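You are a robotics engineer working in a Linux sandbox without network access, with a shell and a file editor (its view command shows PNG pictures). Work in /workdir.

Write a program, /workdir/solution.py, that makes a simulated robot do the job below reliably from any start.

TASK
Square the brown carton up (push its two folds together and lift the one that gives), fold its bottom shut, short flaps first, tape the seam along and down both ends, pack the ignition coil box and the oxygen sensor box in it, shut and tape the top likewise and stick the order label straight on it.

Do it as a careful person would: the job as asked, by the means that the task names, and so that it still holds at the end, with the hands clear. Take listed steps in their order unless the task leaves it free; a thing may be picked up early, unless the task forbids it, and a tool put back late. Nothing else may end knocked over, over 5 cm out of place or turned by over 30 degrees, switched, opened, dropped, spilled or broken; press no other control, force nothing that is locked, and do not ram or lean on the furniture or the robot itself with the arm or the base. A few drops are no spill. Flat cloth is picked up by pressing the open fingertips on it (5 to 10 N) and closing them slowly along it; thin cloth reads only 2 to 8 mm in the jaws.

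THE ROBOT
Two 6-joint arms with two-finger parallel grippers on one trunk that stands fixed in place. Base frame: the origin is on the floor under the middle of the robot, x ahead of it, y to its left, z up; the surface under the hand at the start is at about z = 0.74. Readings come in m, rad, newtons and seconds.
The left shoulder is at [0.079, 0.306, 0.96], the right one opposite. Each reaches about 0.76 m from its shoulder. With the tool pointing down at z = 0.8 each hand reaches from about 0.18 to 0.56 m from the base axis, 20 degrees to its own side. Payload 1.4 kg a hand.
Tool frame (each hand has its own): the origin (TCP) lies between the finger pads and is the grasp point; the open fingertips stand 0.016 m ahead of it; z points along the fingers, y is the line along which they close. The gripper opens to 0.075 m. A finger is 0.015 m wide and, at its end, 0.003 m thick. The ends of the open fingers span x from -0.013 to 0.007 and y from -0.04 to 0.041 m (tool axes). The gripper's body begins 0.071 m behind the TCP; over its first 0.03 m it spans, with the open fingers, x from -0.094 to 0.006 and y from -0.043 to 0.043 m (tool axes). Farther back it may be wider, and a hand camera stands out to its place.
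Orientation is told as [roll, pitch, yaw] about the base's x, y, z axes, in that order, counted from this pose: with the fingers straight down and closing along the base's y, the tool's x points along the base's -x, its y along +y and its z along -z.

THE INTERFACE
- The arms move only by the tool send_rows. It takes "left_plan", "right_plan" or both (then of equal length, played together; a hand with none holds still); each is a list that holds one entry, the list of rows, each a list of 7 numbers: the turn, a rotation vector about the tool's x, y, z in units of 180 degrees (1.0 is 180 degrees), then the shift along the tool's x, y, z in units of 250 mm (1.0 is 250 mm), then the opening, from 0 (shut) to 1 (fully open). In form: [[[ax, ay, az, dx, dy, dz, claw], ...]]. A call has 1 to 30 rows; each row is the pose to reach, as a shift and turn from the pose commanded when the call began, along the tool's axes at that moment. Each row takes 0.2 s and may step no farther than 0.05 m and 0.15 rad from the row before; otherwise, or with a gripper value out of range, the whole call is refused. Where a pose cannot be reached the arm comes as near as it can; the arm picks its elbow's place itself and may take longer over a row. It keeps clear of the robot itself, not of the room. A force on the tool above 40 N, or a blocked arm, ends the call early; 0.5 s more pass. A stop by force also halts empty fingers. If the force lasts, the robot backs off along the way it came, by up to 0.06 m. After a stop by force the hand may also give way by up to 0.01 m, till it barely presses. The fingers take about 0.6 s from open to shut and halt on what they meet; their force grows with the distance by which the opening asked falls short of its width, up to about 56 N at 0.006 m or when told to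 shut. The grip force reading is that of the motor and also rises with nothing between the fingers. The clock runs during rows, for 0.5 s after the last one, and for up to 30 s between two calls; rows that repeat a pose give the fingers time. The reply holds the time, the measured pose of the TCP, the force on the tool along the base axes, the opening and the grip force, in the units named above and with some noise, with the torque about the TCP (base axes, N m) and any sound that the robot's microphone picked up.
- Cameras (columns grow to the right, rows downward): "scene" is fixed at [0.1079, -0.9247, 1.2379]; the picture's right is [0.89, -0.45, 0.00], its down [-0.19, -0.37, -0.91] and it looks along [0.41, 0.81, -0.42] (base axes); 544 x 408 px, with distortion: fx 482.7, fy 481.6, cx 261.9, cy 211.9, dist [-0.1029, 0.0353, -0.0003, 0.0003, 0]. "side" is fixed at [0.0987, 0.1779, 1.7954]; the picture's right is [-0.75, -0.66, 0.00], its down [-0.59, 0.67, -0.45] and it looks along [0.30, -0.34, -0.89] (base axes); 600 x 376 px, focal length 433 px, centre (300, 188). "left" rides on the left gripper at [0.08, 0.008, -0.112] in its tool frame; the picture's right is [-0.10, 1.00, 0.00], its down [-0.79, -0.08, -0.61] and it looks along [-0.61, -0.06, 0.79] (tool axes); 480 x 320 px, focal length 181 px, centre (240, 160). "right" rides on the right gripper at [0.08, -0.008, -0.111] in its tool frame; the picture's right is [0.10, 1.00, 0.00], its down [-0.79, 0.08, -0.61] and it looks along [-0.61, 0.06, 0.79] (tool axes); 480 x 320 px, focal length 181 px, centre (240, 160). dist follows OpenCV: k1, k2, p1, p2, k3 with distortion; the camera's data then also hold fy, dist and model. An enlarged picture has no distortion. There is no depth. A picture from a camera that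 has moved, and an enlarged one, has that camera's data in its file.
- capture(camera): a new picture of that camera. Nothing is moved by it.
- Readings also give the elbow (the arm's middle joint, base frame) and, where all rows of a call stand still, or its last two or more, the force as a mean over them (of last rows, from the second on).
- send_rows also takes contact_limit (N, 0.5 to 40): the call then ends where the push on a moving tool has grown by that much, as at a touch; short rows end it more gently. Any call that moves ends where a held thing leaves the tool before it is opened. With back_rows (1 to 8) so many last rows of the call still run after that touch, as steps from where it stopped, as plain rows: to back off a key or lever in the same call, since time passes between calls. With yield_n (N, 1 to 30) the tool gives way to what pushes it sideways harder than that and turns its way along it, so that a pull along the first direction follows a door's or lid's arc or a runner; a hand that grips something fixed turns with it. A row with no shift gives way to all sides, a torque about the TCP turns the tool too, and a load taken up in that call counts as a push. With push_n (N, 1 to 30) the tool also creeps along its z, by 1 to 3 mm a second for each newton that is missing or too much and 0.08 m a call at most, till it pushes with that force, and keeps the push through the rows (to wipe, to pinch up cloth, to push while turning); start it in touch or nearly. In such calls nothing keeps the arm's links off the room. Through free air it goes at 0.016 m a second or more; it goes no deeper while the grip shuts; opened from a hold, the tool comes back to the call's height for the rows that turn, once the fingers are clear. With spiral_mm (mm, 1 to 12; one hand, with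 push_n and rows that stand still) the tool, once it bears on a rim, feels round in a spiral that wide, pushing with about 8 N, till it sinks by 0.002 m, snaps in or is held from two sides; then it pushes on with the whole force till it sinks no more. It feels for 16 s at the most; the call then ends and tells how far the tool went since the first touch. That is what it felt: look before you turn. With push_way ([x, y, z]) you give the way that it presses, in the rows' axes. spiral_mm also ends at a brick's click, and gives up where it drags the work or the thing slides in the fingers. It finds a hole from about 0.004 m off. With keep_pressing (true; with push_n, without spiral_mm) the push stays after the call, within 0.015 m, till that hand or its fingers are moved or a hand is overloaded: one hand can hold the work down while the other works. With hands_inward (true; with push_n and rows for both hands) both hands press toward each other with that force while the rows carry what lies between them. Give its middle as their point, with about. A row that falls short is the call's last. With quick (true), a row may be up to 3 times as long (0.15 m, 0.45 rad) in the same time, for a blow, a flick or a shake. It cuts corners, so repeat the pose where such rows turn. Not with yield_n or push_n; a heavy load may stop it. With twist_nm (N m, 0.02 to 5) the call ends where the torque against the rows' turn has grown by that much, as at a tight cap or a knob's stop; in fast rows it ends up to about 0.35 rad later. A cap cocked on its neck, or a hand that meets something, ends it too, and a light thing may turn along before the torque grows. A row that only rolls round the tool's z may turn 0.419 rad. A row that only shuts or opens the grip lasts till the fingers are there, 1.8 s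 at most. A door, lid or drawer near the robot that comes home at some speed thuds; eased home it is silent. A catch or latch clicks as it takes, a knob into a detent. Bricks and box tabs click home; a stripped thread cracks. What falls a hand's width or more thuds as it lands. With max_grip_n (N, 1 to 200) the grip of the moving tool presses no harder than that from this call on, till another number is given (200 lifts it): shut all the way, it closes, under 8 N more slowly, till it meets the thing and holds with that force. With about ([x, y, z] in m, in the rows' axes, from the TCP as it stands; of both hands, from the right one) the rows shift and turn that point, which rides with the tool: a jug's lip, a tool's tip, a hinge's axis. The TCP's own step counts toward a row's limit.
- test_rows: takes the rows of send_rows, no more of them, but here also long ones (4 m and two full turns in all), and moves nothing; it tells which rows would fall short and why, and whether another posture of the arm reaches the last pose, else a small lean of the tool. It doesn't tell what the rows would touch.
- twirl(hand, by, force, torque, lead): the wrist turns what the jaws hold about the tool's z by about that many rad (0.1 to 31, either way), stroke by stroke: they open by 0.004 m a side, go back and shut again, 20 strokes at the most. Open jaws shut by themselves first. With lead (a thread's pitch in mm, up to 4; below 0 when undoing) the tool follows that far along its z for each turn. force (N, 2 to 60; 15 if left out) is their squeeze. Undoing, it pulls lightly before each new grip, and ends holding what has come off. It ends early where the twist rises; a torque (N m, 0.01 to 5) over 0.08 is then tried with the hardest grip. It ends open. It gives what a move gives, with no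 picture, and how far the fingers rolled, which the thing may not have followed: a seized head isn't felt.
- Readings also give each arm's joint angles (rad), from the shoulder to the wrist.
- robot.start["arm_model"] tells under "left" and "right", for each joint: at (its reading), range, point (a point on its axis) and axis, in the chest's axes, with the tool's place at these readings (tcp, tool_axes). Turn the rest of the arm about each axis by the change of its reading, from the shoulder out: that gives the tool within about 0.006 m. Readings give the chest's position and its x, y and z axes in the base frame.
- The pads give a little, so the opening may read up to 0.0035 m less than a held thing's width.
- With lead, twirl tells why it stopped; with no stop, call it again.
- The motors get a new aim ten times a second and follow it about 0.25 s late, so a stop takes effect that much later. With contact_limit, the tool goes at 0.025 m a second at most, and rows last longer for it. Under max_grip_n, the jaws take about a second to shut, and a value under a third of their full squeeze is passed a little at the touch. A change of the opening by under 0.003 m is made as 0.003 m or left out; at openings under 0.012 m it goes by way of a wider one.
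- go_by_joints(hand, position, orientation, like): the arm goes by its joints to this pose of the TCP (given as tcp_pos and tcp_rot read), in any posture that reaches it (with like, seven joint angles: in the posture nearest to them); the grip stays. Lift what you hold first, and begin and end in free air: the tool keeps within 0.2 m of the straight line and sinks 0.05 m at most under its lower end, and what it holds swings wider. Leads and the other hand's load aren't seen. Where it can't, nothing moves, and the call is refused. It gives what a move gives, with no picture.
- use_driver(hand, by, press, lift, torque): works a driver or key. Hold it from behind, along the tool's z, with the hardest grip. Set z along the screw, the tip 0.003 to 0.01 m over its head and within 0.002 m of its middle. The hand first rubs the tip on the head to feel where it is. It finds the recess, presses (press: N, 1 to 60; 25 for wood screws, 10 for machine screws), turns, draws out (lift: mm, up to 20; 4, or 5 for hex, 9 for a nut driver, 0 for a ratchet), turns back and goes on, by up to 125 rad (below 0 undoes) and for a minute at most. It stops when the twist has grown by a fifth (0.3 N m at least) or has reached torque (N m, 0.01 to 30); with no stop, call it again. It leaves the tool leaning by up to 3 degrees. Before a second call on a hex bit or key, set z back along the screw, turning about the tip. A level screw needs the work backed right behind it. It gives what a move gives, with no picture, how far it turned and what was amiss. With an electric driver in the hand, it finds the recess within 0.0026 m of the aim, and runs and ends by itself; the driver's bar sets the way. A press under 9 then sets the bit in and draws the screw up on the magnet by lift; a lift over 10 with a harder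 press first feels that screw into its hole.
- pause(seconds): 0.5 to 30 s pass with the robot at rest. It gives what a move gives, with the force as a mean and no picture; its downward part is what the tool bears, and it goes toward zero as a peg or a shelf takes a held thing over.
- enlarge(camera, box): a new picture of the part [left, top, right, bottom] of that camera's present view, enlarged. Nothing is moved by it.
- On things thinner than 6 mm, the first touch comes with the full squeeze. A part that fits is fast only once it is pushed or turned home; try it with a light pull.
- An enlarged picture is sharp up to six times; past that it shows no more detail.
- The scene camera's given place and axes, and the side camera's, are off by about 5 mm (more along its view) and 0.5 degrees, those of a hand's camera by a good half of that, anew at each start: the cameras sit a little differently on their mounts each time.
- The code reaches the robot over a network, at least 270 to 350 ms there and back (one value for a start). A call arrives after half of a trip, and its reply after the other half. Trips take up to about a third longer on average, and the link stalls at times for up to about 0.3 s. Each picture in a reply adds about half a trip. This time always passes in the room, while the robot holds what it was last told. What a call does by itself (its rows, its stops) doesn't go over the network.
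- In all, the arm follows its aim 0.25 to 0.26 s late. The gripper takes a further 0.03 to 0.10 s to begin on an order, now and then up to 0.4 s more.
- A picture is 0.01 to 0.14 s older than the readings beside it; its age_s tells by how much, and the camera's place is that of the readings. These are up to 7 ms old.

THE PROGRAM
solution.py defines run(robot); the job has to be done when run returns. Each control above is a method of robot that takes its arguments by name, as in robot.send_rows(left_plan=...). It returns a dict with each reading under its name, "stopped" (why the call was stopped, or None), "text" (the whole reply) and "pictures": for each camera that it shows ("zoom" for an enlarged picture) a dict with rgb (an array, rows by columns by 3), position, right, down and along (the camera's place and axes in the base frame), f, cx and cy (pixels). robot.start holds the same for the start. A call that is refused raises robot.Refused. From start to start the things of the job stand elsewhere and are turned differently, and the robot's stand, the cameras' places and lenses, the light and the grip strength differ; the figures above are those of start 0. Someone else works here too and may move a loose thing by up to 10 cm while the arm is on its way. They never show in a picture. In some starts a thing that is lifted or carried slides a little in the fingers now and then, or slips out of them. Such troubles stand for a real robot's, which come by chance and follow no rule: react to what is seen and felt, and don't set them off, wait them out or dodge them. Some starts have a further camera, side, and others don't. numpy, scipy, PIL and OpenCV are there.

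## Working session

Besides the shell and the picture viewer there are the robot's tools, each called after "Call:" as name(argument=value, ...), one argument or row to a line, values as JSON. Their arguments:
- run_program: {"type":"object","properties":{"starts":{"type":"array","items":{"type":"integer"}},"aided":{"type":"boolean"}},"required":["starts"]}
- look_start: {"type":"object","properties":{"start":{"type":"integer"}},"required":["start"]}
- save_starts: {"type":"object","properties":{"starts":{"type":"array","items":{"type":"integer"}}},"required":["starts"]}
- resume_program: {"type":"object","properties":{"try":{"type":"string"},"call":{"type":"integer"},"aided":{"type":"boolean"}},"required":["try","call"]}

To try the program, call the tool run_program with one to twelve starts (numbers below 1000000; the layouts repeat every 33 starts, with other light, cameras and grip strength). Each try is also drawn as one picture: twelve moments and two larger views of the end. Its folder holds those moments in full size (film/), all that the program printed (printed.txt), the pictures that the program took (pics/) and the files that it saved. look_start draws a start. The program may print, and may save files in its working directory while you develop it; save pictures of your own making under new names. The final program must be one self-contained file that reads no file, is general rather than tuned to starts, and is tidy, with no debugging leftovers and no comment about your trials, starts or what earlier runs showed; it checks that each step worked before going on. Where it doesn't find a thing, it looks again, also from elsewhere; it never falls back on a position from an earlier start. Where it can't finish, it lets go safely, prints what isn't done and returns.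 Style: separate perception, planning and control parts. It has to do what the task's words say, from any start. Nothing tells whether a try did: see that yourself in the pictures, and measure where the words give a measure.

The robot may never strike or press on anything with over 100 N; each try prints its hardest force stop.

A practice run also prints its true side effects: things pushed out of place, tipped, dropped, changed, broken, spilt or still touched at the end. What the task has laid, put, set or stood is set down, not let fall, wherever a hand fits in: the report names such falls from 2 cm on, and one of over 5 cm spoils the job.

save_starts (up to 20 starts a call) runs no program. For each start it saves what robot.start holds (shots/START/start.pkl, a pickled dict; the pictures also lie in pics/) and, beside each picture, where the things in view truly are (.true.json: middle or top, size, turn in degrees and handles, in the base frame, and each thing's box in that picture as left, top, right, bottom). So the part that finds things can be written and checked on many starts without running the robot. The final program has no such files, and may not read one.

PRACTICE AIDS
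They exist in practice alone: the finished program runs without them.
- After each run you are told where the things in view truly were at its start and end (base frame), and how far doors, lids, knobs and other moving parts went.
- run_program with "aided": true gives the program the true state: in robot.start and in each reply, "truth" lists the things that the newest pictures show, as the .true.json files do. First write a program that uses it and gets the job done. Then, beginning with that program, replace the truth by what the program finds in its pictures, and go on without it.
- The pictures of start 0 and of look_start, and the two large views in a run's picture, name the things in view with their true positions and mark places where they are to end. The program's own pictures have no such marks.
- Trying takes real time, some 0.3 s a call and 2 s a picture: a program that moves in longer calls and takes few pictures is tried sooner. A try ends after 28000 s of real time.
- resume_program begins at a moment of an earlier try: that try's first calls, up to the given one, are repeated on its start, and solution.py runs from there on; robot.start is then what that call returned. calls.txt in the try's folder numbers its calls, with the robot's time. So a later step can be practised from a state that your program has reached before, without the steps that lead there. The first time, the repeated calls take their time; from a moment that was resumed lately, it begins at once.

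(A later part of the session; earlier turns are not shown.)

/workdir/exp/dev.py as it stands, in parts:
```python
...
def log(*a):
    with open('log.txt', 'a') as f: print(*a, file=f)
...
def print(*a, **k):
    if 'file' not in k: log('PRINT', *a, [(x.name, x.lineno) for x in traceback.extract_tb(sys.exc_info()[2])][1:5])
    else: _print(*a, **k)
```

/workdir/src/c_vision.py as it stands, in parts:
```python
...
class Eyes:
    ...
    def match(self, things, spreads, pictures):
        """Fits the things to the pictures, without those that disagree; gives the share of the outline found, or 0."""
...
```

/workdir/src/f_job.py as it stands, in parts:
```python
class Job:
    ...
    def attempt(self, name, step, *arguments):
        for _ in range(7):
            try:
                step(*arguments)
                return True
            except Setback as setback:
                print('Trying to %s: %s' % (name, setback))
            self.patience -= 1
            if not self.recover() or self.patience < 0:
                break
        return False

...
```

```bash
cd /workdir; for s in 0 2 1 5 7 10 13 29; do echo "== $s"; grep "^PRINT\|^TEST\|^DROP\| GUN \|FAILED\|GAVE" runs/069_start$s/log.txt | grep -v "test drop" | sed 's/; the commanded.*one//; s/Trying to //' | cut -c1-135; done
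```

```text
== 0
PRINT lay the gun ready: the tape gun is not to be seen [('park_gun', 1827), ('carry', 1786), ('draw_near', 1810), ('see', 1643)]
DROP at row 20 of 30
   FALLEN GUN [539 -155 798] 138.0 88 [608 -216 775] 0.0
PRINT ready: the tape gun does not lie on its plate [('ready', 2339), ('right_gun', 1852)]
PRINT ready: the tape gun does not lie on its plate [('ready', 2339), ('right_gun', 1852)]
PRINT ready: the tape gun does not lie on its plate [('ready', 2339), ('right_gun', 1852)]
PRINT ready: a pose is out of the right hand's reach [('ready', 2339), ('right_gun', 1847), ('line_up', 1659), ('travel', 1623)]
PRINT ready: the tape gun is not to be seen [('ready', 2339), ('right_gun', 1847), ('line_up', 1656), ('confirm', 1649)]
PRINT ready: the tape gun is not to be seen [('ready', 2339), ('right_gun', 1847), ('line_up', 1656), ('confirm', 1649)]
PRINT ready: the tape gun is not to be seen [('ready', 2339), ('right_gun', 1847), ('line_up', 1656), ('confirm', 1649)]
   RESULT False GUN [606 -108 793] 118.0 54 [659 -185 777] 0.0
== 2
PRINT lay the gun ready: the tape gun has moved [('park_gun', 1827), ('carry', 1786), ('draw_near', 1806), ('line_up', 1656)]
DROP at row 8 of 16
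   FALLEN GUN [613 -534 769] 86.0 0 [623 -628 769] 0.0
   RESULT True GUN [413 -633 769] 45.0 0 [359 -711 769] 0.0
TEST FLIP
   FALLEN GUN [465 -583 827] -11.0 90 [417 -574 908] 0.0
PRINT ready: the tape gun does not lie on its plate [('ready', 2339), ('right_gun', 1852)]
PRINT ready: the tape gun does not lie on its plate [('ready', 2339), ('right_gun', 1852)]
PRINT ready: the tape gun does not lie on its plate [('ready', 2339), ('right_gun', 1852)]
PRINT ready: the tape gun does not lie on its plate [('ready', 2339), ('right_gun', 1852)]
PRINT ready: the tape gun does not lie on its plate [('ready', 2339), ('right_gun', 1852)]
PRINT ready: the tape gun does not lie on its plate [('ready', 2339), ('right_gun', 1852)]
PRINT ready: the tape gun is not to be seen [('ready', 2339), ('right_gun', 1850), ('see', 1643)]
   RESULT False GUN [403 -869 827] -31.0 90 [361 -844 908] 89.69999999999993
== 1
DROP at row 15 of 16
   FALLEN GUN [612 -305 827] 39.0 90 [574 -336 908] 0.0
PRINT ready: the tape gun does not lie on its plate [('ready', 2339), ('right_gun', 1852)]
PRINT ready: the tape gun does not lie on its plate [('ready', 2339), ('right_gun', 1852)]
PRINT ready: the tape gun does not lie on its plate [('ready', 2339), ('right_gun', 1852)]
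PRINT ready: stopped in row 28 (right hand): the force on the tool passed its limit at 40 N (the readings are from after the stop) [('r
PRINT ready: something holds the right hand back [('ready', 2340), ('park_gun', 1827), ('carry', 1783), ('take', 1756)]
PRINT ready: something holds the right hand back [('ready', 2340), ('park_gun', 1827), ('carry', 1783), ('take', 1756)]
PRINT ready: something holds the right hand back [('ready', 2340), ('park_gun', 1827), ('carry', 1783), ('take', 1756)]
   RESULT False GUN [615 -437 769] 113.0 0 [667 -516 769] 0.0
== 5
DROP at row 13 of 16
   FALLEN GUN [689 -457 769] 132.0 0 [764 -515 769] 0.0
   RESULT True GUN [402 -626 769] 45.0 0 [347 -704 769] 0.0
TEST FLIP
PRINT test a pose is out of the right hand's reach
   FALLEN GUN [437 -628 827] -31.0 90 [395 -603 908] 0.0
PRINT ready: the tape gun does not lie on its plate [('ready', 2339), ('right_gun', 1852)]
PRINT ready: the tape gun does not lie on its plate [('ready', 2339), ('right_gun', 1852)]
PRINT ready: the tape gun does not lie on its plate [('ready', 2339), ('right_gun', 1852)]
PRINT ready: the tape gun does not lie on its plate [('ready', 2339), ('right_gun', 1852)]
PRINT ready: the tape gun is not to be seen [('ready', 2339), ('right_gun', 1850), ('see', 1643)]
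PRINT ready: the tape gun is not to be seen [('ready', 2340), ('park_gun', 1827), ('carry', 1783), ('take', 1756)]
PRINT ready: the tape gun is not to be seen [('ready', 2340), ('park_gun', 1827), ('carry', 1783), ('take', 1756)]
   RESULT False GUN [282 -718 827] -84.0 90 [276 -669 908] 315.0
== 7
DROP at row 15 of 16
   FALLEN GUN [587 -470 789] 86.0 90 [580 -563 772] 0.0
PRINT ready: the tape gun is not to be seen [('ready', 2340), ('park_gun', 1827), ('carry', 1786), ('draw_near', 1806)]
PRINT ready: the tape gun has moved [('ready', 2339), ('right_gun', 1847), ('line_up', 1656), ('confirm', 1651)]
PRINT ready: the tape gun has moved [('ready', 2339), ('right_gun', 1847), ('line_up', 1656), ('confirm', 1651)]
PRINT ready: the tape gun has moved [('ready', 2339), ('right_gun', 1847), ('line_up', 1656), ('confirm', 1651)]
PRINT ready: the tape gun has moved [('ready', 2339), ('right_gun', 1847), ('line_up', 1656), ('confirm', 1651)]
PRINT ready: the tape gun has moved [('ready', 2339), ('right_gun', 1847), ('line_up', 1656), ('confirm', 1651)]
PRINT ready: the tape gun has moved [('ready', 2339), ('right_gun', 1847), ('line_up', 1656), ('confirm', 1651)]
   RESULT False GUN [615 -474 793] 68.0 59 [590 -564 777] 0.0
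== 10
PRINT make room: something holds the left hand back [('make_room', 1876), ('carry', 1783), ('take', 1756), ('seize', 1748)]
PRINT make room: no hand can carry the oxygen sensor box [('make_room', 1876), ('carry', 1787)]
PRINT make room: no hand can carry the oxygen sensor box [('make_room', 1876), ('carry', 1787)]
PRINT make room: no hand can carry the oxygen sensor box [('make_room', 1876), ('carry', 1787)]
PRINT make room: no hand can carry the oxygen sensor box [('make_room', 1876), ('carry', 1787)]
PRINT make room: no hand can carry the oxygen sensor box [('make_room', 1876), ('carry', 1787)]
PRINT make room: no hand can carry the oxygen sensor box [('make_room', 1876), ('carry', 1787)]
GAVE UP
== 13
TEST FLIP
PRINT test a pose is out of the right hand's reach
   FALLEN GUN [447 -628 827] -30.0 90 [404 -603 908] 0.0
PRINT ready: the tape gun does not lie on its plate [('ready', 2339), ('right_gun', 1852)]
PRINT ready: the tape gun does not lie on its plate [('ready', 2339), ('right_gun', 1852)]
PRINT ready: the tape gun is not to be seen [('ready', 2339), ('right_gun', 1850), ('see', 1643)]
PRINT ready: the tape gun is not to be seen [('ready', 2340), ('park_gun', 1827), ('carry', 1783), ('take', 1756)]
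PRINT ready: the tape gun is not to be seen [('ready', 2340), ('park_gun', 1827), ('carry', 1783), ('take', 1756)]
PRINT ready: the tape gun is not to be seen [('ready', 2340), ('park_gun', 1827), ('carry', 1783), ('take', 1756)]
PRINT ready: the tape gun is not to be seen [('ready', 2340), ('park_gun', 1827), ('carry', 1783), ('take', 1756)]
   RESULT False GUN [391 -720 827] -31.0 90 [349 -695 908] 527.7
== 29
PRINT make room: stopped in row 2 (right hand): the force on the tool passed its limit at 70 N (the readings are from after the stop) [
TEST FLIP
   FALLEN GUN [446 -573 827] -6.0 90 [397 -567 908] 0.0
PRINT ready: the tape gun does not lie on its plate [('ready', 2339), ('right_gun', 1852)]
PRINT ready: the tape gun does not lie on its plate [('ready', 2339), ('right_gun', 1852)]
PRINT ready: the tape gun does not lie on its plate [('ready', 2339), ('right_gun', 1852)]
PRINT ready: the tape gun does not lie on its plate [('ready', 2339), ('right_gun', 1852)]
PRINT ready: the tape gun does not lie on its plate [('ready', 2339), ('right_gun', 1852)]
PRINT ready: the tape gun does not lie on its plate [('ready', 2339), ('right_gun', 1852)]
PRINT ready: the tape gun is not to be seen [('ready', 2339), ('right_gun', 1850), ('see', 1643)]
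   RESULT False GUN [361 -855 827] -53.0 90 [332 -816 908] 91.70000000000005
```

```bash
cd /workdir && cat tools/lg.sh; tools/lg.sh 069_start10 2 3 170 | head -32;  tools/lg.sh 069_start29 2 3 150 | head -50
```

```text
#!/bin/bash
# lg.sh RUN_startS from to [width]
sed -n "$2,$3p" /workdir/runs/$1/log.txt | sed 's/; the commanded pose is now the measured one//; s/^ *//; s/ | .*x\([0-9]*\)$/ |x\1/' | cut -c1-${4:-170}
. 5 c3 look_round:1681 |l [313 173 1053] e[-1 -0 -1] F[-1 -1 -1] w75.1 C[362 -159 742] -91 t0 lw=2
. 8 c4 look_round:1681 |r [318 -426 1050] e[-1 -0 -0] F[0 0 -0] w75.1 C[362 -159 742] -91 t0 lw=2
. 5 c3 look_round:1681 |l [314 173 1052] e[0 -0 -2] F[0 0 -0] w74.9 C[502 -283 742] -89 t0 lw=2
. 7 c4 look_round:1681 |r [319 -427 1052] e[-1 -1 2] F[0 0 -1] w74.9 C[502 -283 742] -89 t0 lw=2
```

```bash
cd /workdir && cat > tools/st.sh <<'EOF'
#!/bin/bash
# st.sh RUN_startS step [maxlines] [width]: the log of one step
awk -v s="^STEP $2 " '$0~s{p=1;print;next} /^STEP/{p=0} p' /workdir/runs/$1/log.txt | grep -v "look_round\|watch:" | sed 's/; the commanded pose is now the measured one//; s/^ *//; s/ | .*x\([0-9]*\)$/ |x\1/' | ( [ -z "$C" ] && sed 's/ C\[.*//' || cat ) | cut -c1-${4:-170} | head -${3:-40}
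EOF
chmod +x tools/st.sh; tools/st.sh 069_start10 2 18; echo; tools/st.sh 069_start29 2 60
```

```text
STEP 2 make room t=63 call=33 real=121
. 73 c35 seize:1745 |l [363 55 848] e[3 -2 3] F[0 1 0] w75.1
m11 ok sensor [356 58] [12.1] E[-10 -0] 0 t0 |x3
. 76 c38 seize:1748 |l [358 57 782] e[1 -1 27] F[-0 1 15] w75.1
PRINT Trying to make room: something holds the left hand back [('make_room', 1876), ('carry', 1783), ('take', 1756), ('seize', 1748)]
. 78 c39 let_go:1696 |l [359 58 782] e[0 1 1] F[-1 -1 -0] w75.1
. 80 c40 let_go:1697 |l [359 58 782] e[0 1 0] F[-0 -1 -1] w75.1
. 82 c41 let_go:1698 |l [347 57 851] e[-1 2 -4] F[-1 -1 -1] w75.1
m12 ok carton [352 -235] [-1.5 3.1 0.0 -0.0 0.0 -0.0] E[-9 -1 1] -0 t0 lw=2 |x2
m13 ok coil [336 224] [-71.5] E[-6 -1] -0 t0 |x1
m14 NO sensor [356 58] [12.1] E[28 -33] -1 t0 |x1
m15 ok sensor [321 91] [12.4] E[-7 -0] -1 t0 |x1
m16 ok label [472 222] [9.5] E[-8 -1] -1 t0 |x1
m17 ok gun [431 -612] [24.8 -0.0 0.0] E[-8 5] -0 t0 |x1
m18 ok leaflet [585 -254] [15.6] |x2
m19 ok sensor [319 92] [12.3] E[-9 1] -1 t0 |x1
m20 ok sensor [320 92] [12.1] E[-8 1] -1 t0 |x1
m21 ok sensor [320 92] [12.3] E[-8 1] -1 t0 |x0

STEP 2 make room t=52 call=29 real=108
. 59 c30 seize:1745 |r [555 -17 834] e[-6 4 -12] F[-1 -0 -1] w74.9
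m10 ok sensor [598 -13] [10.6] E[-0 1] -0 t0 |x1
. 62 c34 seize:1748 |r [570 -15 767] e[6 5 11] F[-4 -2 -0] w74.9
. 66 c35 seize:1749 |r [569 -18 762] e[6 1 6] F[-3 -1 -1] w43.9
. 69 c36 draw_near:1802 |r [505 -32 762] e[11 1 7] F[2 2 1] w43.9
. 71 c37 release:1761 |r [505 -32 762] e[10 1 6] F[2 1 -1] w74.9
. 72 c38 leave:1774 |r [479 -37 844] e[5 -0 3] F[-0 0 -1] w74.9
m11 ok sensor [532 -28] [10.0] E[-2 0] 1 t0 |x1
. 81 c43 seize:1745 |r [538 -19 849] e[1 7 3] F[-1 -0 -0] w74.9
m12 ok sensor [532 -27] [9.6] E[-2 1] 1 t0 |x0
. 84 c47 seize:1748 |r [534 -25 756] e[-2 2 1] F[-1 -1 1] w74.9
. 88 c48 seize:1749 |r [534 -27 754] e[-2 -0 -2] F[-1 -0 1] w43.9
. 90 c49 take:1758 |r [534 -27 777] e[-3 -1 -9] F[1 0 -2] w43.9
. 102 c52 put:1766 |r [349 105 796] e[5 4 10] F[-0 -0 2] w43.9
. 104 c53 put:1767 |r [350 105 796] e[5 4 42] F[-6 -6 19] w44.2
TEXT send_rows ['stopped in row 2 (right hand): the force on the tool passed its limit at 70 N (the readings are from after the stop)']
. 106 c55 release:1761 |r [341 95 746] e[0 0 0] F[-0 -1 2] w74.9
PRINT Trying to make room: stopped in row 2 (right hand): the force on the tool passed its limit at 70 N (the readings are from after the stop) [('make_room', 1876), ('ca
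. 107 c56 let_go:1696 |r [341 96 746] e[0 0 0] F[0 -1 3] w74.9
. 109 c57 let_go:1697 |r [341 96 746] e[0 0 0] F[0 -1 3] w74.9
. 111 c58 let_go:1698 |r [311 83 802] e[-6 -8 -14] F[1 1 -1] w74.9
m13 ok carton [499 -358] [0.7 2.6 -0.0 -0.0 0.0 -0.0] E[-4 0 0] -0 t0 lw=2 |x1
m14 ok coil [358 -32] [22.9] E[-3 -1] -0 t0 |x2
m15 NO sensor [340 100] [15.0] E[-15 -6] 0 t45 |x8
m16 ok sensor [349 114] [24.7] E[-6 8] 10 t45 |x0
m17 ok label [455 135] [-8.9] E[-4 -0] 0 t0 |x2
m18 ok gun [451 -649] [24.8 -0.0 0.0] E[-1 5] -0 t0 |x1
m19 ok leaflet [681 -296] [3.4] |x3
. 138 c73 seize:1745 |l [360 -31 850] e[1 1 -0] F[-0 1 1] w74.9
m20 ok coil [356 -29] [23.1] E[-5 2] 0 t0 |x2
. 141 c77 seize:1748 |l [358 -29 760] e[1 -0 -0] F[0 1 0] w74.9
. 145 c78 seize:1749 |l [357 -28 757] e[1 0 -3] F[-0 -0 2] w51.2
. 146 c79 take:1758 |l [356 -27 785] e[-0 2 -4] F[1 -1 -4] w51.2
. 154 c80 put:1766 |l [345 220 789] e[4 -1 -1] F[-0 1 -1] w51.2
. 155 c81 put:1767 |l [340 222 763] e[-1 1 5] F[-1 2 7] w51.2
. 157 c82 release:1761 |l [339 222 760] e[-2 1 2] F[-0 -0 1] w74.9
. 159 c83 leave:1774 |l [332 215 848] e[-3 1 -1] F[0 -1 -2] w74.9
m21 ok coil [338 220] [44.8] E[-9 2] -0 t0 |x0
```

```bash
cd /workdir && python3 - <<'EOF'
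import glob,re
for f in sorted(glob.glob('runs/06[2-9]_start*/log.txt')):
    step='';last='';seen=set()
    for l in open(f):
        if l.startswith('STEP'): step=' '.join(l.split()[1:4])
        if l.startswith(('TEST','DROP')): break
        if l.startswith('PRINT'): last=l
        m=re.match(r'  m(\d+) NO (\w+) \[(\S+) (\S+)\] \[([^\] ]+).*? E\[(\S+) ([^\] ]+).*?\] (\S+) t(\d+)',l)
        if m and 25<(float(m[6])**2+float(m[7])**2)**.5<130 and (m[2],step) not in seen and 'left the tool' not in last:
            seen.add((m[2],step)); print(f[5:-8],step,m[2],m[3],m[4],m[5],'moved',-float(m[6]),-float(m[7]),m[8],'t',m[9])
EOF
```

```text
062_start1 4 square the carton 428 -203 -1.7 moved 11.0 26.0 -3 t 0
062_start1 4 square the coil 412 394 0.0 moved 55.0 1.0 3 t 0
062_start1 5 stand it carton 425 99 0.0 moved 21.0 40.0 3 t 0
062_start1 5 stand it coil 496 392 0.0 moved -29.0 3.0 3 t 0
062_start1 6 fold the coil 402 456 0.0 moved 69.0 -5.0 5 t 0
062_start1 7 fold the coil 402 448 0.0 moved 69.0 3.0 5 t 0
062_start1 8 fold the coil 402 456 0.0 moved 69.0 -5.0 5 t 0
062_start1 9 fold the coil 402 456 0.0 moved 69.0 -5.0 5 t 0
062_start1 10 tape the coil 410 456 0.0 moved 61.0 -5.0 5 t 0
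062_start1 11 turn the coil 410 456 0.0 moved 61.0 -5.0 5 t 0
062_start1 12 turn it coil 406 452 0.0 moved 65.0 -1.0 5 t 0
062_start1 12 turn it carton 492 209 -20.2 moved -29.0 20.0 -13 t 0
062_start1 13 pack the coil 402 454 0.0 moved 69.0 -3.0 5 t 0
062_start1 14 pack the coil 404 454 0.0 moved 67.0 -3.0 5 t 0
062_start1 15 fold the coil 402 454 0.0 moved 69.0 -3.0 5 t 0
062_start1 16 fold the coil 402 454 0.0 moved 69.0 -3.0 5 t 0
062_start1 17 fold the coil 402 454 0.0 moved 69.0 -3.0 5 t 0
062_start1 18 fold the coil 402 454 0.0 moved 69.0 -3.0 5 t 0
062_start1 19 tape the coil 402 454 0.0 moved 69.0 -3.0 5 t 0
062_start1 20 stick the coil 356 458 -92.0 moved 115.0 -7.0 3 t 0
062_start17 10 tape the carton 428 -107 51.5 moved 17.0 44.0 7 t 90
062_start17 12 turn it carton 413 -220 -12.3 moved 27.0 -1.0 -24 t 120
062_start17 13 pack the carton 416 -215 -7.9 moved 29.0 -5.0 -20 t 120
062_start17 13 pack the coil 453 56 -28.4 moved 70.0 -82.0 5 t 0
062_start17 14 pack the carton 394 -219 11.1 moved 43.0 -3.0 -1 t 126
062_start17 15 fold the carton 395 -231 2.6 moved 42.0 8.0 -9 t 126
062_start17 16 fold the carton 405 -222 6.1 moved 29.0 -2.0 -6 t 128
062_start17 17 fold the carton 412 -208 12.5 moved 22.0 -15.0 0 t 127
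062_start17 18 fold the carton 386 -228 10.9 moved 48.0 5.0 -1 t 127
062_start17 19 tape the carton 407 -218 -3.3 moved 27.0 -5.0 -15 t 127
062_start17 20 stick the carton 408 -220 -8.2 moved 27.0 -3.0 -20 t 127
062_start2 16 fold the carton 407 -213 13.9 moved -26.0 -32.0 2 t 90
062_start24 2 make room sensor 520 97 -91.4 moved -33.0 5.0 27 t 0
062_start24 12 turn it carton 423 -215 12.0 moved 75.0 84.0 18 t 180
062_start24 20 stick the label 584 89 -1.8 moved -65.0 -15.0 28 t 0
062_start29 13 pack the carton 495 -177 94.9 moved 23.0 19.0 -89 t 0
062_start29 14 pack the carton 495 -177 94.9 moved 23.0 16.0 90 t 0
062_start3 5 stand it carton 488 -151 0.0 moved -38.0 3.0 -1 t 90
062_start3 8 fold the gun 528 -609 75.0 moved -35.0 5.0 -40 t 0
062_start3 9 fold the gun 528 -609 75.0 moved -35.0 4.0 -40 t 0
062_start3 10 tape the carton 379 -463 1.4 moved 52.0 15.0 4 t 82
062_start3 11 turn the carton 376 -478 2.5 moved -53.0 -40.0 22 t 0
062_start3 12 turn it carton 376 -478 2.5 moved -53.0 -40.0 22 t 0
062_start3 13 pack the carton 404 -482 -2.9 moved -64.0 -20.0 16 t 0
062_start3 14 pack the carton 402 -486 -4.7 moved -63.0 -23.0 14 t 0
062_start3 14 pack the sensor 604 -422 -96.0 moved -32.0 -6.0 -27 t 0
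062_start3 15 fold the carton 259 -410 76.9 moved 19.0 -48.0 -84 t 0
062_start3 16 fold the carton 258 -439 71.7 moved 19.0 -18.0 -89 t 0
062_start3 17 fold the carton 250 -443 68.4 moved 31.0 -16.0 87 t 0
062_start3 18 fold the carton 250 -441 67.7 moved 30.0 -18.0 87 t 0
062_start3 19 tape the carton 257 -437 69.8 moved 21.0 -20.0 89 t 0
062_start3 20 stick the carton 256 -438 71.9 moved 23.0 -20.0 -89 t 0
062_start3 20 stick the label 511 228 1.4 moved -65.0 45.0 26 t 78
062_start4 5 stand it carton 484 -154 0.0 moved -37.0 12.0 -1 t 90
062_start4 11 turn the carton 368 -419 -8.1 moved 18.0 18.0 6 t 80
062_start4 12 turn it carton 489 -199 14.0 moved 30.0 15.0 15 t 90
062_start4 17 fold the carton 485 53 62.0 moved 16.0 31.0 -37 t 27
062_start4 18 fold the carton 486 54 61.7 moved 14.0 30.0 -37 t 27
062_start4 19 tape the carton 483 55 62.2 moved 17.0 28.0 -37 t 27
062_start4 20 stick the carton 648 -128 -22.9 moved -108.0 70.0 59 t 10
062_start8 14 pack the sensor 614 69 -45.0 moved -45.0 43.0 8 t 46
062_start8 20 stick the label 388 -144 -39.6 moved -56.0 27.0 19 t 1
063_start17 11 lay the carton 438 -200 6.0 moved 53.0 3.0 0 t 90
063_start3 21 press the label 389 -143 -39.4 moved -38.0 8.0 1 t 73
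063_start30 13 pack the coil 237 93 -77.9 moved -29.0 3.0 19 t 0
064_start25 5 stand it carton 427 -190 3.0 moved -39.0 39.0 -2 t 0
068_start0 1 lay the gun 649 -605 -165.0 moved -54.0 -42.0 163 t 0
068_start14 0 find the coil 468 230 -75.0 moved -33.0 -59.0 4 t 0
068_start2 1 lay the gun 661 -679 150.0 moved -62.0 -21.0 126 t 0
069_start0 1 lay the gun 466 -493 -135.0 moved -27.0 -73.0 169 t 0
069_start10 2 make room sensor 356 58 12.1 moved -28.0 33.0 -1 t 0
069_start2 1 lay the gun 397 -696 -150.0 moved 68.0 108.0 154 t 0
```

```bash
cd /workdir && tools/st.sh 069_start1 4 200 130 | grep -v "carton\|coil\|sensor\|label\|leaflet\|NO gun\|let_go" | sed -n 8,50p; tools/st.sh 069_start0 1 200 130 | grep -v "carton\|coil\|sensor\|label\|leaflet\|let_go" | head -20
```

```text
PRINT test test drop
FALLEN GUN [612 -305 827] 39.0 90 [574 -336 908] 0.0
m21 ok gun [590 -320] [39.2 -90.0 49.1] E[-22 -15] 0 t90 |x3
. 165 c78 right_gun:1847 |r [583 -258 928] e[-1 2 4] F[-2 -1 -0] w0.0 lw=2
m23 ok gun [597 -322] [39.0 -90.0 48.2] E[-15 -17] 0 t90 |x10
. 174 c83 right_gun:1847 |r [624 -308 891] e[-3 -2 -13] F[-1 -0 -1] w0.0 lw=2
m27 ok gun [621 -361] [54.4 -90.0 48.9] E[-18 -18] 0 t90 |x3
PRINT Trying to ready: the tape gun does not lie on its plate [('ready', 2339), ('right_gun', 1852)]
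m32 ok gun [622 -359] [54.5 -90.0 48.9] E[-17 -16] 0 t90 |x2
. 208 c102 right_gun:1847 |r [600 -301 930] e[0 2 6] F[-1 0 -1] w0.0 lw=2
m34 ok gun [623 -360] [54.4 -90.0 48.3] E[-16 -17] 0 t90 |x5
. 218 c107 right_gun:1847 |r [646 -339 892] e[-1 -2 -12] F[2 0 -0] w0.0 lw=2
m38 ok gun [668 -384] [74.9 -90.0 49.2] E[-10 -18] -0 t90 |x2
PRINT Trying to ready: the tape gun does not lie on its plate [('ready', 2339), ('right_gun', 1852)]
m43 ok gun [667 -384] [74.8 -90.0 49.8] E[-11 -18] -0 t90 |x1
. 251 c125 right_gun:1847 |r [626 -333 925] e[-2 2 1] F[0 -0 1] w0.0 lw=2
m45 ok gun [667 -381] [74.8 -90.0 49.5] E[-11 -15] -0 t90 |x5
. 261 c130 right_gun:1847 |r [684 -345 895] e[0 2 -9] F[-1 -0 -1] w0.0 lw=2
m49 ok gun [678 -387] [78.3 -90.0 49.6] E[-9 -18] 0 t90 |x1
PRINT Trying to ready: the tape gun does not lie on its plate [('ready', 2339), ('right_gun', 1852)]
m54 ok gun [677 -386] [78.2 -90.0 49.6] E[-10 -17] 0 t90 |x1
. 296 c148 right_gun:1847 |r [634 -338 926] e[-1 1 2] F[-0 -0 1] w0.0 lw=2
m56 ok gun [678 -384] [78.3 -90.0 49.3] E[-9 -15] 0 t90 |x3
. 305 c153 right_gun:1847 |r [691 -348 893] e[-1 1 -11] F[2 -0 -2] w0.0 lw=2
m58 ok gun [676 -375] [91.7 0.0 -0.0] |x1
. 321 c159 draw_near:1806 |r [668 -345 835] e[0 -5 -1] F[-1 -0 0] w0.0 lw=2
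m59 ok gun [690 -375] [91.3 0.0 -0.0] E[-0 2] 0 t0 |x11
TEXT send_rows ['stopped in row 28 (right hand): the force on the tool passed its limit at 40 N (the readings are from after the s
. 329 c162 draw_near:1808 |r [561 -429 794] e[1 -0 1] F[1 -1 2] w0.0 lw=2
PRINT Trying to ready: stopped in row 28 (right hand): the force on the tool passed its limit at 40 N (the readings are from after
m65 ok gun [600 -434] [113.6 0.0 -0.0] E[-14 2] -0 t0 |x3
. 366 c180 seize:1745 |r [647 -486 852] e[3 1 4] F[-4 -0 -0] w75.1 lw=2
m67 ok gun [605 -434] [113.6 -0.0 -0.0] E[-9 2] -0 t0 |x9
. 369 c184 seize:1748 |r [654 -487 783] e[5 -0 26] F[0 2 9] w75.1
PRINT Trying to ready: something holds the right hand back [('ready', 2340), ('park_gun', 1827), ('carry', 1783), ('take', 1756)]
m72 ok gun [601 -434] [113.2 0.0 -0.0] E[-14 2] 0 t0 |x3
. 403 c202 seize:1745 |r [642 -487 849] e[-3 0 1] F[-4 1 0] w75.1 lw=2
m74 ok gun [604 -433] [113.3 -0.0 -0.0] E[-11 3] 0 t0 |x6
. 407 c206 seize:1748 |r [657 -486 783] e[9 1 25] F[-1 0 7] w75.1 lw=2
PRINT Trying to ready: something holds the right hand back [('ready', 2340), ('park_gun', 1827), ('carry', 1783), ('take', 1756)]
m79 ok gun [601 -435] [112.9 -0.0 -0.0] E[-14 2] -0 t0 |x2
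. 441 c224 seize:1745 |r [645 -490 851] e[0 -1 3] F[-3 0 0] w75.1 lw=2
m81 ok gun [605 -434] [113.0 -0.0 -0.0] E[-10 3] -0 t0 |x7
STEP 1 lay the gun ready t=13 call=14 real=48
. 34 c16 draw_near:1806 |r [621 -619 844] e[9 1 8] F[-1 0 1] w0.0
m8 ok gun [590 -643] [32.1 0.0 0.0] E[-5 4] 0 t0 |x6
. 46 c20 draw_near:1808 |r [436 -526 842] e[-4 4 -4] F[0 1 -1] w0.0
m9 NO gun [590 -643] [32.1 0.0 0.0] E[151 -77] -24 t0 |x0
m10 NO gun [466 -493] [-135.0 0.0 0.0] E[27 73] 169 t0 |x1
m11 NO gun [478 -489] [75.0 -90.0 -22.0] E[39 77] 19 t0 |x0
m12 NO gun [368 -608] [60.0 -90.0 48.0] E[-71 -42] 4 t0 |x0
m13 NO gun [460 -488] [60.0 -90.0 15.0] E[21 78] 4 t0 |x1
m14 NO gun [497 -454] [75.0 90.0 -6.0] E[58 112] 19 t0 |x2
m15 NO gun [514 -459] [75.0 180.0 -4.0] E[75 107] 19 t0 |x2
PRINT Trying to lay the gun ready: the tape gun is not to be seen [('park_gun', 1827), ('carry', 1786), ('draw_near', 1810), ('see
m20 NO gun [590 -643] [32.1 0.0 0.0] E[151 -77] -24 t0 |x0
m21 ok gun [430 -564] [56.0 0.0 0.0] E[-9 2] -0 t0 |x1
m22 NO gun [421 -483] [120.0 -90.0 -22.0] E[-18 83] 64 t0 |x4
m23 NO gun [434 -569] [60.0 -90.0 48.0] E[-5 -3] 4 t0 |x1
m24 NO gun [426 -560] [30.0 -90.0 15.0] E[-13 6] -26 t0 |x5
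m25 NO gun [440 -582] [60.0 90.0 -6.0] E[1 -16] 4 t0 |x6
m26 ok gun [442 -567] [75.9 180.0 -4.0] E[3 -1] 20 t0 |x1
. 102 c37 seize:1745 |r [419 -623 848] e[3 -3 5] F[-1 1 0] w74.9
```

```bash
cd /workdir && for s in 13 2; do awk '/TEST FLIP/,0' runs/069_start$s/log.txt | grep -v "watch" | sed 's/ C\[.*//; s/ | .*x\([0-9]*\)$/ |x\1/' | cut -c1-150 | head -15; done; python3 -c "
import cv2,numpy as np
a=cv2.imread('runs/069_start1/m067.jpg')[:427,:640]; b=cv2.imread('runs/069_start0/m010.jpg')[:427,:1280]; cv2.imwrite('view/a.png',np.hstack([a,b]))"; grep "  m10 \|  m21 \|  m26 " runs/069_start0/log.txt
```

```text
TEST FLIP
    . 104 c49 seize:1745 |r [426 -651 840] e[-3 1 -3] F[-3 2 -0] w74.5
  m13 ok gun [470 -611] [25.0 0.0 0.0] E[-4 5] -0 t0 |x0
    . 108 c53 seize:1748 |r [425 -648 749] e[-4 3 -4] F[-3 2 -0] w74.5
    . 110 c54 seize:1749 |r [426 -650 748] e[-3 2 -5] F[-3 1 0] w21.8
    . 112 c55 take:1758 |r [426 -649 776] e[-3 3 -7] F[2 -1 -6] w21.8
    . 118 c56 put:1766 |r [413 -626 909] e[1 -0 -0] F[-0 0 -4] w21.8
    . 120 c57 put:1767 |r [413 -626 884] e[1 -1 7] F[-3 1 3] w21.8
    . 123 c58 release:1761 |r [413 -626 885] e[1 -1 8] F[0 0 1] w74.9
    . 123 c58 leave:1774 |r [413 -626 885] e[1 -1 8] F[0 0 1] w74.9
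PRINT test a pose is out of the right hand's reach
   FALLEN GUN [447 -628 827] -30.0 90 [404 -603 908] 0.0
    . 124 c60 let_go:1696 |r [411 -625 885] e[-1 0 0] F[-0 -0 0] w74.9
    . 126 c61 let_go:1697 |r [411 -625 885] e[-1 0 0] F[-2 0 0] w74.9
    . 126 c61 let_go:1698 |r [411 -625 885] e[-1 0 -0] F[-2 0 0] w74.9
TEST FLIP
    . 274 c129 seize:1745 |r [382 -677 837] e[2 0 -6] F[-2 2 -1] w75.0
  m42 ok gun [403 -626] [44.9 0.0 0.0] E[-10 7] -0 t0 |x1
    . 278 c133 seize:1748 |r [378 -676 755] e[0 2 2] F[0 1 2] w75.0
    . 280 c134 seize:1749 |r [378 -676 753] e[0 2 0] F[2 -1 3] w21.8
    . 282 c135 take:1758 |r [378 -676 780] e[-0 1 -2] F[-0 -0 -5] w21.8
    . 287 c136 put:1766 |r [410 -629 912] e[-3 -2 3] F[1 1 -3] w21.8
    . 289 c137 put:1767 |r [413 -627 881] e[0 0 4] F[-4 1 4] w21.8
    . 291 c138 release:1761 |r [415 -627 878] e[2 -0 1] F[-1 1 0] w74.6
    . 293 c139 leave:1774 |r [420 -576 922] e[-0 2 -4] F[2 -0 -1] w74.6
  m43 ok gun [423 -621] [-15.9 -90.0 49.2] E[-33 4] 0 t90 |x4
    . 305 c143 extra:2358 |r [454 -673 926] e[2 4 2] F[-0 0 1] w0.0
  m44 ok gun [429 -623] [-17.0 -90.0 48.6] E[-27 2] -1 t90 |x3
    . 315 c148 extra:2359 |r [470 -622 906] e[-1 0 3] F[-1 2 -1] w0.0
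   FALLEN GUN [465 -583 827] -11.0 90 [417 -574 908] 0.0
  m10 NO gun [466 -493] [-135.0 0.0 0.0] E[27 73] 169 t0 | sc38/79 si0/8 x1
  m21 ok gun [430 -564] [56.0 0.0 0.0] E[-9 2] -0 t0 | sc46/65 ri64/68 le10/16 si37/45 sc46/65 ri19/20 le18/25 si47/55 x1
  m26 ok gun [442 -567] [75.9 180.0 -4.0] E[3 -1] 20 t0 | sc26/45 ri26/39 le8/16 si24/34 sc26/45 ri14/14 le12/21 si24/38 x1
```

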